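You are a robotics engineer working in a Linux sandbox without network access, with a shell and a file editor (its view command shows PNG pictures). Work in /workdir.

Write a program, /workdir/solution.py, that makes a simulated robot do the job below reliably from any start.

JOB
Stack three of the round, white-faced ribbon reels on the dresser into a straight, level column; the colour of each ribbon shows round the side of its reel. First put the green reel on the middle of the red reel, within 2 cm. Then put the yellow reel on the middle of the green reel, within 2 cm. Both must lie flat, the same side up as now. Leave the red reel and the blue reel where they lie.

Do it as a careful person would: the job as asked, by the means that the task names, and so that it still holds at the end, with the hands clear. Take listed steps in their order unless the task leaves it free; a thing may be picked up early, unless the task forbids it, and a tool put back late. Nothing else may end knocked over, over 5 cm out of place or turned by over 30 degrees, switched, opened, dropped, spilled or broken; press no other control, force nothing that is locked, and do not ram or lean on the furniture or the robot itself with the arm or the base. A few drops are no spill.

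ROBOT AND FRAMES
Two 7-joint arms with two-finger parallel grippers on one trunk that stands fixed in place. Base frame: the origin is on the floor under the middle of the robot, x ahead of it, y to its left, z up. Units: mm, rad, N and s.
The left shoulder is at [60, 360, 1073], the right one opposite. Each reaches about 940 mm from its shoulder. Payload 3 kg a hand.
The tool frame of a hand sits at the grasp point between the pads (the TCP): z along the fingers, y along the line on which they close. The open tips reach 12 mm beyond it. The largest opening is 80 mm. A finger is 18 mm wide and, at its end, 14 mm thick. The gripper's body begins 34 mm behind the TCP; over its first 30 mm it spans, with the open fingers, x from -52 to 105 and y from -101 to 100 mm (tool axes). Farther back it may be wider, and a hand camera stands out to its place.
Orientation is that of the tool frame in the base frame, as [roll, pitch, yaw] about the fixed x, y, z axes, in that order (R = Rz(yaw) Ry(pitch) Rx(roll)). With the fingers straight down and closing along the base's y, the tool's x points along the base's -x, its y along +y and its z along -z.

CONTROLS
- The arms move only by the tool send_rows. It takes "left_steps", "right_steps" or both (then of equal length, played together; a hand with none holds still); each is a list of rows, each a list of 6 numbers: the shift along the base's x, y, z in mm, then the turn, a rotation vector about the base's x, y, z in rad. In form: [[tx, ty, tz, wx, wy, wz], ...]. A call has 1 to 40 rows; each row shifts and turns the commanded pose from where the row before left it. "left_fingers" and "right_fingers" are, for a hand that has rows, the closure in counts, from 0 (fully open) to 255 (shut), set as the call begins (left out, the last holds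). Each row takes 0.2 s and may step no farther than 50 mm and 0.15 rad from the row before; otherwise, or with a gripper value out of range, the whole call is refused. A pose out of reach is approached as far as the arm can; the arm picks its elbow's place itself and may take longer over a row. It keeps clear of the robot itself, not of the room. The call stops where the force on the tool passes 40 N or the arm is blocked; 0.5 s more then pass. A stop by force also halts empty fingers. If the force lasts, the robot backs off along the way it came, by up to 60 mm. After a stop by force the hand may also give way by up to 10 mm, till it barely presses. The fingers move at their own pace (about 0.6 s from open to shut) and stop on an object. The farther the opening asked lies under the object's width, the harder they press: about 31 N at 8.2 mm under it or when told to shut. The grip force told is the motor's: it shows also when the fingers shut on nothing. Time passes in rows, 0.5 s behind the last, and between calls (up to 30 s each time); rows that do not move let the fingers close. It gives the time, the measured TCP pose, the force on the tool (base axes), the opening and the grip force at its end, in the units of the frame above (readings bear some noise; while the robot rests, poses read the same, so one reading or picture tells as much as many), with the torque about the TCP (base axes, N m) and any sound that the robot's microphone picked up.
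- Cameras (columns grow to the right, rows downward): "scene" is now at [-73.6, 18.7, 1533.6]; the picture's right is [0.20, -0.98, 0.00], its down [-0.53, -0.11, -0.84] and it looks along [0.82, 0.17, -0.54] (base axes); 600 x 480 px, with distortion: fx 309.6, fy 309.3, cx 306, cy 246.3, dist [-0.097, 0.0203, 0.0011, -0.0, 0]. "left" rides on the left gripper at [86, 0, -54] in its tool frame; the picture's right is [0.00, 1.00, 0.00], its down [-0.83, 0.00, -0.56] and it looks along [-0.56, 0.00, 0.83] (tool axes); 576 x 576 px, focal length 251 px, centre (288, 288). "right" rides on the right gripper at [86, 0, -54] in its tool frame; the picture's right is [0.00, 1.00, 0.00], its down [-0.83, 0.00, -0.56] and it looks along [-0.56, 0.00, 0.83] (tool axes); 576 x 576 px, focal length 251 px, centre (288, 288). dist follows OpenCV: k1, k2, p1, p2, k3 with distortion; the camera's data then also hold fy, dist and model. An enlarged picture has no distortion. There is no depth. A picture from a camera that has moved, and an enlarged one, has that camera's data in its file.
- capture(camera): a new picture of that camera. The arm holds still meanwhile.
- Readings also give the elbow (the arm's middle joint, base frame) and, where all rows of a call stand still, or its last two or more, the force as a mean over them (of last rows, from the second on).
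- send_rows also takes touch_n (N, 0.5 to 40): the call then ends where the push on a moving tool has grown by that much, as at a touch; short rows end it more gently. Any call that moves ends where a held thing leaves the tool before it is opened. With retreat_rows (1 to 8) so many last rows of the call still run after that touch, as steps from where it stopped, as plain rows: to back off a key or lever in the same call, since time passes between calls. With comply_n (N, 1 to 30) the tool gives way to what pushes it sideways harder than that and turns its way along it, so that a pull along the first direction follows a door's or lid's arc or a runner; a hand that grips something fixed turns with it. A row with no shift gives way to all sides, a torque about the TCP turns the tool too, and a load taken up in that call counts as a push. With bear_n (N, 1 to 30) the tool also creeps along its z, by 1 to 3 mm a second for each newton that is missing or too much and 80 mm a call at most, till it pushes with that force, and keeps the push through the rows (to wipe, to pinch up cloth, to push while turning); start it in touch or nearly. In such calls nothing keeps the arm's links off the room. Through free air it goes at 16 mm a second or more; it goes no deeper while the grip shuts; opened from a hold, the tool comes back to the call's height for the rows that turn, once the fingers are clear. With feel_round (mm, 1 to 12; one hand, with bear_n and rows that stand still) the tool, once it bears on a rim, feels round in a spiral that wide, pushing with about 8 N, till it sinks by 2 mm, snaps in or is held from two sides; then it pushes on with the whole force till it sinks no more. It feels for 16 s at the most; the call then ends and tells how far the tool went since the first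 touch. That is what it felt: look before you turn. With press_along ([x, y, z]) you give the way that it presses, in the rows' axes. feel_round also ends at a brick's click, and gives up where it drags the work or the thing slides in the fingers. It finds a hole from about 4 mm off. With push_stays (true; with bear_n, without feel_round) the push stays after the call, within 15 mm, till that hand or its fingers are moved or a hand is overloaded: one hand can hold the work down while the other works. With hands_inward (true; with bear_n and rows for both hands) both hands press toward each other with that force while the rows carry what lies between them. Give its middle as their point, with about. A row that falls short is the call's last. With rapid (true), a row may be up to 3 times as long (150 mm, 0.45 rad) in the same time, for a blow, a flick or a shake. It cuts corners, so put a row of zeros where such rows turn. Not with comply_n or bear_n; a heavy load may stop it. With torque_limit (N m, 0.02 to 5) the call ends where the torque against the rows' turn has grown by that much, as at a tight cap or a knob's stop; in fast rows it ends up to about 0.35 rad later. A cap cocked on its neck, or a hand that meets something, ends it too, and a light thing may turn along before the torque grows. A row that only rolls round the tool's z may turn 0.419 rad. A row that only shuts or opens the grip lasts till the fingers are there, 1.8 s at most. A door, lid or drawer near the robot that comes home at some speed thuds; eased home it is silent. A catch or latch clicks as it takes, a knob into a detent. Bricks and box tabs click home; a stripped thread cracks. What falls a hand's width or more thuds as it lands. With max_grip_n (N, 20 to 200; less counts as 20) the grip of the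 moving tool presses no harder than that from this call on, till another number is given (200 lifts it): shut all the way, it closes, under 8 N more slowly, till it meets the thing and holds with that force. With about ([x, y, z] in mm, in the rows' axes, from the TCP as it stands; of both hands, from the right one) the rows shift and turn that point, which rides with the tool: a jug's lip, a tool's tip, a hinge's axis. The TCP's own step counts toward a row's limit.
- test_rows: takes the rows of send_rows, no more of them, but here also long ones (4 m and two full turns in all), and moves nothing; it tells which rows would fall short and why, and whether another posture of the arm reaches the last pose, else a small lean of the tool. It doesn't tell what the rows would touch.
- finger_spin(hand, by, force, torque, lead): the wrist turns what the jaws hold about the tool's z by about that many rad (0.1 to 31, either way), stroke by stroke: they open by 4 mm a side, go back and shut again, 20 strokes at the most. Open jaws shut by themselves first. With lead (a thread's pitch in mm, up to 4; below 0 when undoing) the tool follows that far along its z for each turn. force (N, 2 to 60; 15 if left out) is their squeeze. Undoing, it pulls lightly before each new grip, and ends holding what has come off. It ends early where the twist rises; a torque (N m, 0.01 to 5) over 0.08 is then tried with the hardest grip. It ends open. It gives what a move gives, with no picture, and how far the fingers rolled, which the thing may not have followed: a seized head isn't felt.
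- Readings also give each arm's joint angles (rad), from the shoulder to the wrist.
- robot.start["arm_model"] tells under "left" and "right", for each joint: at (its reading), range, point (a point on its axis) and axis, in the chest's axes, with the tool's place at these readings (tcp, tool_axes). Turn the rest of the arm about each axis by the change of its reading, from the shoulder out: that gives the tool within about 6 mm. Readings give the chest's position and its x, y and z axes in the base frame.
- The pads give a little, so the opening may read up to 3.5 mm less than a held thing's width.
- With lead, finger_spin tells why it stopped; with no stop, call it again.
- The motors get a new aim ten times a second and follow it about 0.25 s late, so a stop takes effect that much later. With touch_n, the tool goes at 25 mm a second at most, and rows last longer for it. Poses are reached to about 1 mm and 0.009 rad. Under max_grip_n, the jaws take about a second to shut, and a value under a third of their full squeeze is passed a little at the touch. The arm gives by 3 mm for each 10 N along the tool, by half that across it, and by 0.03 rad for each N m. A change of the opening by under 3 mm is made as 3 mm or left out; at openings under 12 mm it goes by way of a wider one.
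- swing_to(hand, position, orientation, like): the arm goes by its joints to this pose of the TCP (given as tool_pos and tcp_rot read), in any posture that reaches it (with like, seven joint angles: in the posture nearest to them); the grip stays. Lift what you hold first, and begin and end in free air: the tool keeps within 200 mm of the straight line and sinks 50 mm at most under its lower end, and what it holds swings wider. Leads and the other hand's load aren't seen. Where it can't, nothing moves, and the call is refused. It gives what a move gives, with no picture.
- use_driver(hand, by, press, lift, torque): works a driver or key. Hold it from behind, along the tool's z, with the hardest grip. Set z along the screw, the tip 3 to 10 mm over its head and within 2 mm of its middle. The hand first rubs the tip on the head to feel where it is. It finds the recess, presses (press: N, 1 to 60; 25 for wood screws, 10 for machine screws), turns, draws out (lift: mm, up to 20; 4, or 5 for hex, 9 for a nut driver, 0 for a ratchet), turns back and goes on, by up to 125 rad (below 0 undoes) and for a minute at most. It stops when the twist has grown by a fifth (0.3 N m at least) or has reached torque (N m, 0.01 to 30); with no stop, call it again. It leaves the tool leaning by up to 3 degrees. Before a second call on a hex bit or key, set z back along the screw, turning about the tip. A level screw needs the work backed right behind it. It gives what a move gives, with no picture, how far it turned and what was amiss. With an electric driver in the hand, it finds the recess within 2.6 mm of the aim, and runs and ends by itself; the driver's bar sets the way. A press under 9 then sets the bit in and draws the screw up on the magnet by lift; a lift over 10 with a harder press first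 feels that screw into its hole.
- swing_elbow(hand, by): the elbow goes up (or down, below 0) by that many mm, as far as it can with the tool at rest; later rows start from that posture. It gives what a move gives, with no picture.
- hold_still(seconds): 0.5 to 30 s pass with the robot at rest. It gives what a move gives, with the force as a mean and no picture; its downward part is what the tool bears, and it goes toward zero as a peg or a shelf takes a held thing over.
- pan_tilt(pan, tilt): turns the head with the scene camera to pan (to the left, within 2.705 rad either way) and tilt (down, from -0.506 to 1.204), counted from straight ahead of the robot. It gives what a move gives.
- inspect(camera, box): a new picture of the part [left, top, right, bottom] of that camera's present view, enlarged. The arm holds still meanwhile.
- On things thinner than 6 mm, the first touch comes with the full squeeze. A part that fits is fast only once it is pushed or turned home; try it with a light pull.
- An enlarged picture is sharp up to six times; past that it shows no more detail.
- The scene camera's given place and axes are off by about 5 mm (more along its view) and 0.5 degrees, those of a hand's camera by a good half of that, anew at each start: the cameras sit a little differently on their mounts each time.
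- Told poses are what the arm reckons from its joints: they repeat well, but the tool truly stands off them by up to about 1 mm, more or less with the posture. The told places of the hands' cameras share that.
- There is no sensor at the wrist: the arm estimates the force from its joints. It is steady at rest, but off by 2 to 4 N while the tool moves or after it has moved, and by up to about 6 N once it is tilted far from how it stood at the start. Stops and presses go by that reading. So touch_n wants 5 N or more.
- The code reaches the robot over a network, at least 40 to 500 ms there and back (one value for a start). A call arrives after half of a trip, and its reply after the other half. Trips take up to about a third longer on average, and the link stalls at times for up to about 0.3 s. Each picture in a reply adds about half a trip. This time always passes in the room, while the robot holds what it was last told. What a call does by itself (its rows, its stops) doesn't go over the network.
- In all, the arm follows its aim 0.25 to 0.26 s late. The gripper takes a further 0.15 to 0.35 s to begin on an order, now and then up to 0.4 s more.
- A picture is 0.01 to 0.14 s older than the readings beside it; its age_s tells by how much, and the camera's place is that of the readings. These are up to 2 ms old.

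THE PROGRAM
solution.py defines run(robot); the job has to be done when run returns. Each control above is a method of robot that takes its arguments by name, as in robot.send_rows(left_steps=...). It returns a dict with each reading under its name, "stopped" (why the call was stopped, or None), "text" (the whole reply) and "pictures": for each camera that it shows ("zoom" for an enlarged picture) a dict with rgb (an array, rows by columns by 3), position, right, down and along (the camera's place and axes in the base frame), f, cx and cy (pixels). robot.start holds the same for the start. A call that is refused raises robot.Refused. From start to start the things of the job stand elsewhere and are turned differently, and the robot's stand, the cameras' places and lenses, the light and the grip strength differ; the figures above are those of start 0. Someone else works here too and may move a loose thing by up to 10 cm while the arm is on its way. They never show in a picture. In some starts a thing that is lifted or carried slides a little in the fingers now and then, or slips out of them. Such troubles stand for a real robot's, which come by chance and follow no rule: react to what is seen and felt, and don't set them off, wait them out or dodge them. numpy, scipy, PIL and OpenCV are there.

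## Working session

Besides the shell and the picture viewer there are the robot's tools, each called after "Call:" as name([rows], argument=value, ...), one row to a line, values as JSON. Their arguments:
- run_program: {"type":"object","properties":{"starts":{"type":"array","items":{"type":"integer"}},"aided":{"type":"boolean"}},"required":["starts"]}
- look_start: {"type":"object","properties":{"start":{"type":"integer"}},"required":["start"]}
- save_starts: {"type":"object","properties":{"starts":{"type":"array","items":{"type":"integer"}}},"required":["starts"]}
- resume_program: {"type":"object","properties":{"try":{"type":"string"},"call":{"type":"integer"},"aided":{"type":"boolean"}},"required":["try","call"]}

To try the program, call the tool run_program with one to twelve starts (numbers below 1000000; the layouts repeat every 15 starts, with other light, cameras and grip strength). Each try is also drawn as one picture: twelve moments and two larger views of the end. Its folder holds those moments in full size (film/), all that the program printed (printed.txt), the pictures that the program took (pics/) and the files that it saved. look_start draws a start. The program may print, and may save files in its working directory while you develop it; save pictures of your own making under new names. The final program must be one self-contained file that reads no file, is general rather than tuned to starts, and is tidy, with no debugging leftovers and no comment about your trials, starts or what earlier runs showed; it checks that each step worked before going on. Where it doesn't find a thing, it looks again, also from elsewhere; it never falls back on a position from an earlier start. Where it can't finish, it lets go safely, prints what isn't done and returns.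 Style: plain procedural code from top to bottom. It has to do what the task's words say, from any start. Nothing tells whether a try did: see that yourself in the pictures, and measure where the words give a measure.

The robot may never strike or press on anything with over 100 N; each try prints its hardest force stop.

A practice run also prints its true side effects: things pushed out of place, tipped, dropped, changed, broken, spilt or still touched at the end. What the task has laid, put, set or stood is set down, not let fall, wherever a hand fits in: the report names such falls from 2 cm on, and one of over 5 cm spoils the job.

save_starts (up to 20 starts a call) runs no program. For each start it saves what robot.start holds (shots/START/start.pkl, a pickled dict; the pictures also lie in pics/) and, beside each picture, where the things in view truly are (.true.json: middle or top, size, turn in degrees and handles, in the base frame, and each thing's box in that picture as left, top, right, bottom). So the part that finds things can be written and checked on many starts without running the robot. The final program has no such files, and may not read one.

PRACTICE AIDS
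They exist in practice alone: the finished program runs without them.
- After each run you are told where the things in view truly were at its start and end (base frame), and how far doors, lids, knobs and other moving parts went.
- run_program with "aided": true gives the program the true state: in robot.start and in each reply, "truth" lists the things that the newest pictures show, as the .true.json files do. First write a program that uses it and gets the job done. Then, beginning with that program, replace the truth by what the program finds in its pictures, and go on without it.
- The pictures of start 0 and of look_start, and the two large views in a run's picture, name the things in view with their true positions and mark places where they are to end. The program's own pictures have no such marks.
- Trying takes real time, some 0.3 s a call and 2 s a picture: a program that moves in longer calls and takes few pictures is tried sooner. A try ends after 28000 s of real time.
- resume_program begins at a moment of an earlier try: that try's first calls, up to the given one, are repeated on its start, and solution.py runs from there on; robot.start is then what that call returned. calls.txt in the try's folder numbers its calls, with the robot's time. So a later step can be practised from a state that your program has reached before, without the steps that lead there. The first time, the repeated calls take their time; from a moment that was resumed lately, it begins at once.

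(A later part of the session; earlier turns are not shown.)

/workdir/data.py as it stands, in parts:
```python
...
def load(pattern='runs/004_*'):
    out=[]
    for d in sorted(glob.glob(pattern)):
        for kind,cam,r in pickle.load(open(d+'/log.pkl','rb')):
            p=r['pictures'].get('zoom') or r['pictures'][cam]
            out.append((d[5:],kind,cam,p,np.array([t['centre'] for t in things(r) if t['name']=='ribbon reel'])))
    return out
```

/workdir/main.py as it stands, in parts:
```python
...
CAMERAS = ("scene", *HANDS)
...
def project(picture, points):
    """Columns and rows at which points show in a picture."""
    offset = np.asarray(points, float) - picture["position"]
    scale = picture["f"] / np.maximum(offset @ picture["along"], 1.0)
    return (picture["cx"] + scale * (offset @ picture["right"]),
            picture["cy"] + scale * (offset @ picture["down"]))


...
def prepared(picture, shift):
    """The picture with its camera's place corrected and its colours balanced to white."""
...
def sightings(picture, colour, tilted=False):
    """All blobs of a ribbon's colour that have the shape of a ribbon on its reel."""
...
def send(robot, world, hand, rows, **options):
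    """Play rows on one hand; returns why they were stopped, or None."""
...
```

View /workdir/runs/005_start0/film.png

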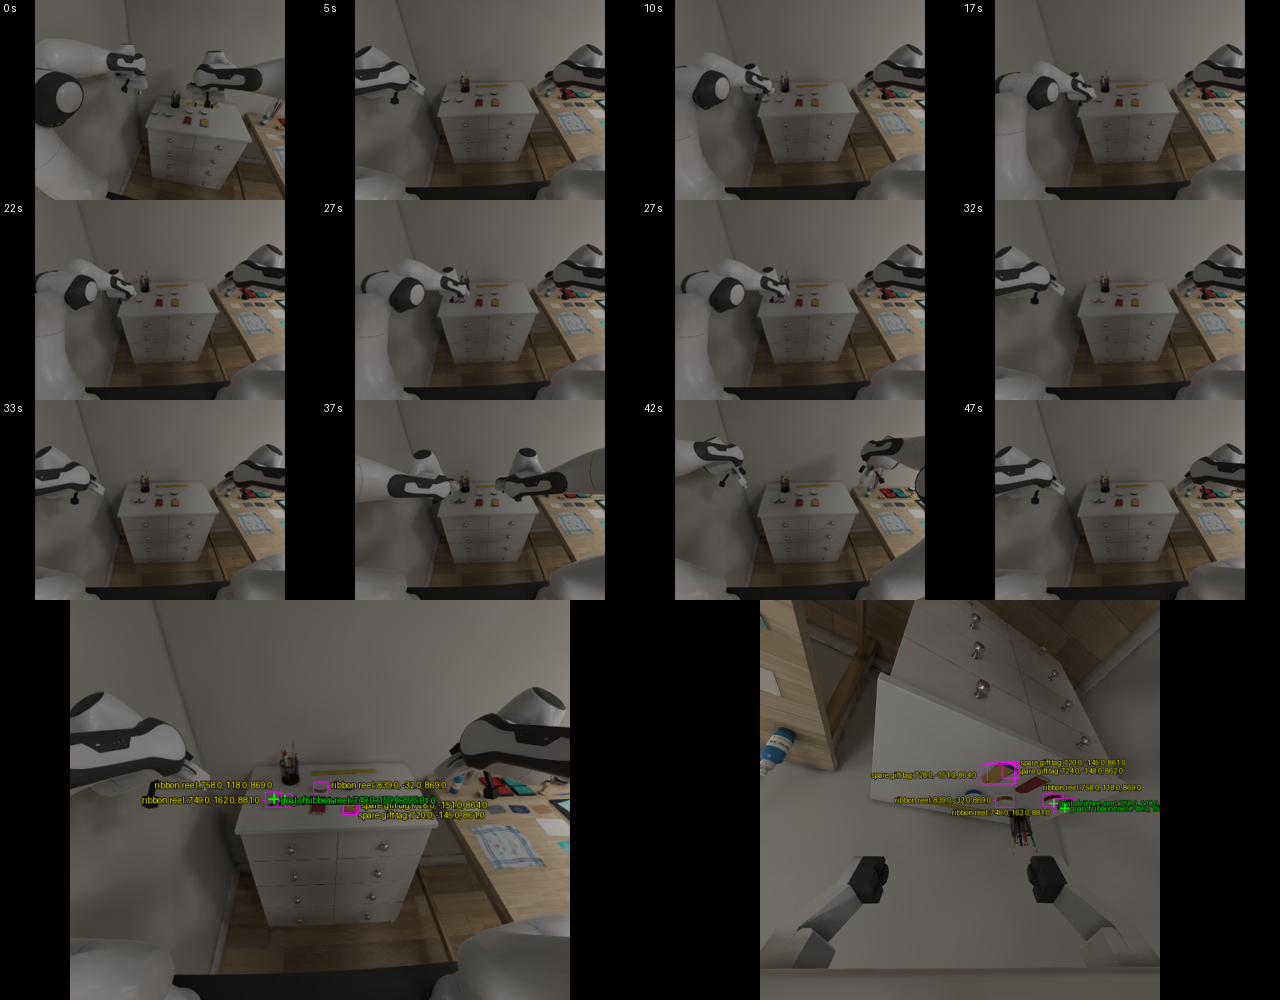

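```bash
cd /workdir; cat main.py > solution.py; cat >> solution.py <<'E'

def run(robot):
    world = {"reading": robot.start, "camera shift": {c: np.zeros(3) for c in CAMERAS}}
    def show():
        r=robot.inspect(camera='left',box=[88,200,488,500]);T=r['truth'];T=T if isinstance(T,list) else T['things']
        print(world['reading']['time_s'],world['reading']['left_tool_pos'],world['reading']['left_width'],world['reading']['left_grip_force'],world['reading']['stopped'],[(t['centre'],t['tilt']) for t in T if t['name']=='ribbon reel'][:2])
    show()
    for row in [[0,0,12,0,0,0]]+[[-1,-14,.3,0,0,0]]*8:
        send(robot,world,'left',[row]);show()
E
sed -n 19,23p runs/005_start0/calls.txt
```

```text
19 17.5 s send_rows
20 20.3 s send_rows
21 22.2 s send_rows
22 24.9 s send_rows
23 27.3 s send_rows
```

Call:
resume_program(try="005_start0", call=21, aided=true)

```text
start 0: the program ran to its end; ended at 32 s after 19 calls; force stops 0; side effects: ribbon2 is still touched; picture: runs/006_start0/film.png
truly, at the start (base frame, mm): ribbon reel middle [767.0, 254.0, 869.0], turned -31.0 degrees; ribbon reel middle [764.0, 140.0, 869.0], turned -140.0 degrees; ribbon reel middle [839.0, -32.0, 869.0], turned -34.0 degrees; spare gift tag middle [720.0, -145.0, 861.0], turned -10.0 degrees; spare gift tag middle [724.0, -148.0, 862.0], turned 0.0 degrees; spare gift tag middle [720.0, -15.0, 861.0], turned -10.0 degrees; spare gift tag middle [724.0, -18.0, 862.0], turned 0.0 degrees; spare gift tag middle [728.0, -21.0, 864.0], turned -5.0 degrees; spare gift tag middle [728.0, -151.0, 864.0], turned -5.0 degrees; ribbon reel middle [850.0, -155.0, 869.0], turned -90.0 degrees; pencil middle [883.0, 116.0, 949.0], turned -29.0 degrees;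 pen middle [886.0, 85.0, 935.0], turned 29.0 degrees; pen middle [909.0, 72.0, 935.0], turned 91.0 degrees; marker pen middle [913.0, 117.0, 931.0], turned 17.0 degrees
truly, at the end (base frame, mm): ribbon reel middle [759.0, 142.0, 888.0], turned -34.0 degrees; ribbon reel middle [764.0, 140.0, 869.0], turned -140.0 degrees; ribbon reel middle [839.0, -32.0, 869.0], turned -34.0 degrees; pencil middle [883.0, 116.0, 949.0], turned -29.0 degrees; pen middle [886.0, 85.0, 935.0], turned 29.0 degrees; pen pot middle [911.0, 100.0, 909.0], turned -90.0 degrees; marker pen middle [913.0, 117.0, 931.0], turned 17.0 degrees; pen middle [909.0, 72.0, 935.0], turned 91.0 degrees; spare gift tag middle [720.0, -15.0, 861.0], turned -10.0 degrees; spare gift tag middle [724.0, -18.0, 862.0], turned 0.0 degrees; spare gift tag middle [728.0, -21.0, 864.0], turned -5.0 degrees; pen middle [935.0, 114.0, 935.0], turned -152.0 degrees; top left dresser drawer middle [761.0, 94.0, 735.0], slid to 0.0 (shut 0.0, open 343.0); pencil middle [938.0, 85.0, 949.0], turned 150.0 degrees; spare gift tag middle [720.0, -145.0, 861.0], turned -10.0 degrees; spare gift tag middle [724.0, -148.0, 862.0], turned 0.0 degrees
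truly, parts that move: top left dresser drawer slides from 0 (shut) to 343 (open) mm: 0 at the start, 0 to 0 on the way, 0 at the end; second left dresser drawer slides from 0 (shut) to 343 (open) mm: 0 at the start, 0 to 0 on the way, 0 at the end
22.2 [768.0, 254.1, 895.3] 58.9 17.6 None [([767.0, 254.0, 887.0], 1), ([764.0, 140.0, 869.0], 0)]
23.2 [767.8, 254.2, 906.8] 58.9 17.1 None [([767.0, 254.0, 899.0], 1), ([764.0, 140.0, 869.0], 0)]
24.2 [767.3, 241.0, 907.0] 58.9 17.1 None [([766.0, 241.0, 899.0], 1), ([764.0, 140.0, 869.0], 0)]
25.3 [765.8, 226.2, 907.7] 58.9 17.3 None [([765.0, 226.0, 899.0], 1), ([764.0, 140.0, 869.0], 0)]
26.3 [764.9, 213.2, 908.0] 58.9 16.8 None [([764.0, 212.0, 899.0], 1), ([764.0, 140.0, 869.0], 0)]
27.3 [763.8, 198.9, 908.3] 58.9 16.6 None [([763.0, 198.0, 900.0], 1), ([764.0, 140.0, 869.0], 0)]
28.4 [763.2, 185.0, 907.9] 58.6 16.2 None [([763.0, 185.0, 887.0], 1), ([764.0, 140.0, 869.0], 0)]
29.4 [762.7, 171.2, 909.1] 58.3 17.9 None [([761.0, 170.0, 887.0], 1), ([764.0, 140.0, 869.0], 0)]
30.6 [760.4, 156.4, 909.2] 58.3 17.9 None [([760.0, 156.0, 888.0], 1), ([764.0, 140.0, 869.0], 0)]
31.5 [760.3, 142.8, 909.3] 58.3 18.3 None [([759.0, 142.0, 888.0], 1), ([764.0, 140.0, 869.0], 0)]
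```

```bash
cd /workdir; python3 -c "
import cv2,numpy as np,glob
fs=sorted(glob.glob('runs/006_start0/pics/*zoom.png'))
print(fs)
fs=[fs[i] for i in (-10,-5,-4,-1)]
ims=[cv2.imread(f) for f in fs]
cv2.imwrite('m.png',np.clip(np.hstack(ims)*2.0,0,255).astype('u1'))"
```

```text
['runs/006_start0/pics/027_zoom.png', 'runs/006_start0/pics/029_zoom.png', 'runs/006_start0/pics/031_zoom.png', 'runs/006_start0/pics/033_zoom.png', 'runs/006_start0/pics/035_zoom.png', 'runs/006_start0/pics/038_zoom.png', 'runs/006_start0/pics/040_zoom.png', 'runs/006_start0/pics/042_zoom.png', 'runs/006_start0/pics/044_zoom.png', 'runs/006_start0/pics/046_zoom.png']
```

View /workdir/m.png

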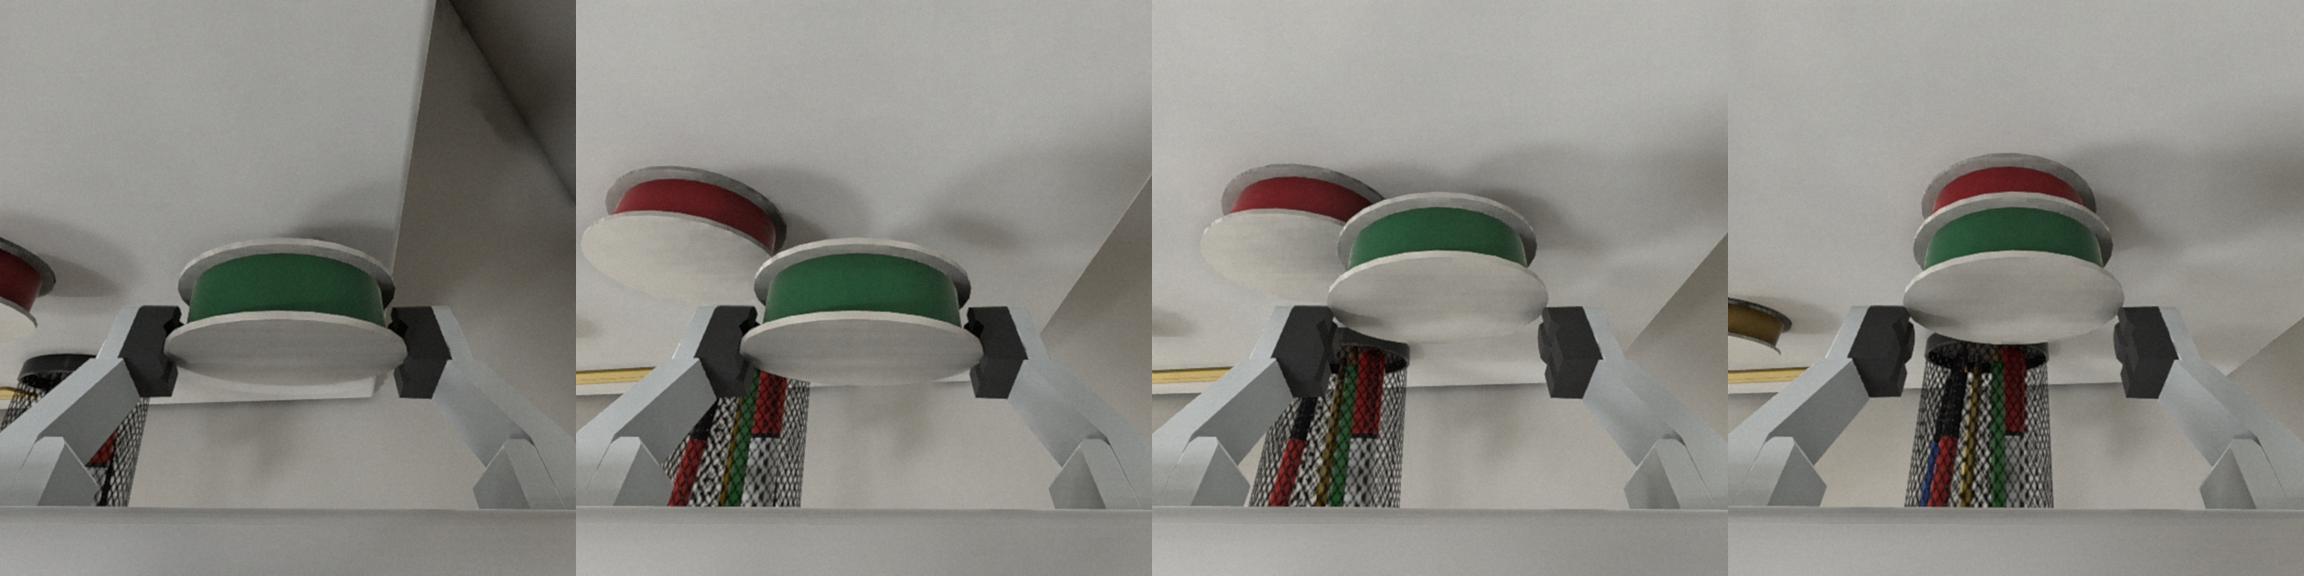

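```bash
cd /workdir; cat > t5.py <<'E'
from main import *
import pickle
np.set_printoptions(precision=1,suppress=True)
L=pickle.load(open('runs/005_start0/log.pkl','rb'))
ims=[l[2]['rgb'][...,::-1] for l in L if l[1] in('rawleft','rawright')]
Z=[l for l in L if l[0]>26]
T=np.array([749,162,881.])
crops=[]
for n,cam,p,_ in Z:
    p=prepared(p,np.zeros(3));u,v=project(p,T)
    if not(20<u<p['rgb'].shape[1]-20 and 20<v<p['rgb'].shape[0]-20): continue
    w=70*p['f']/((T-p['position'])@p['along'])
    crops.append(cv2.resize(cv2.getRectSubPix(p['rgb'][...,::-1].copy(),(int(2*w),int(2*w)),(float(u),float(v))),(192,192),interpolation=cv2.INTER_CUBIC))
    for t in(False,True):
        print(n,cam,t,[(s['middle']-T,np.degrees(np.arcsin(s['axis'][:2])),round(s['match'],2)) for s in sightings(p,'green',t)])
while len(crops)%6: crops.append(crops[0]*0)
cv2.imwrite('m.png',np.clip(1.8*np.vstack([np.hstack(ims)]+[np.hstack(crops[i:i+6]) for i in range(0,len(crops),6)]),0,255).astype('u1'))
E
python3 t5.py | sed 's/array//g;s/np.float64//g'
```

```text
27 scene False []
27 scene True [(([9.7, 2.4, 2.4]), ([-2.4, 26.8]), (0.95))]
30 left False []
30 left True [(([ 7.3, -3. , -4.4]), ([-5.1, 25.9]), (0.9)), (([  438.3, -1243.1,  -542.6]), ([35.6,  5.5]), (0.73))]
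33 right False []
33 right True [(([ 0.1,  1.3, -1.8]), ([-4.6, 25.7]), (0.98))]
34 right False []
34 right True [(([-0.2,  1.2, -1.5]), ([-4.8, 24.8]), (0.97))]
37 scene False []
37 scene True [(([6.6, 1.7, 4.8]), ([-2.3, 26.8]), (0.95))]
40 left False []
40 left True [(([ 306.3, -864.7, -425.1]), ([ 45.2, -10.1]), (0.79)), (([ 18.3,  -2.7, -16.6]), ([-1., 27.]), (0.93))]
43 right False []
43 right True [(([-0.7,  1.6, -1.9]), ([-3.9, 26.2]), (0.98))]
47 scene False []
47 scene True [(([3.4, 1.4, 7.6]), ([-2.8, 26.6]), (0.96))]
50 left False []
50 left True []
51 left False []
51 left True [(([  163.6, -1401.1,  -574.9]), ([ 60.4, -10.4]), (0.75))]
53 right False []
53 right True [(([  94.7,  159.8, -407.9]), ([ 61.1, -12.9]), (0.76)), (([ 2.3,  6.8, -2.5]), ([-5.4, 24.2]), (0.97))]
```

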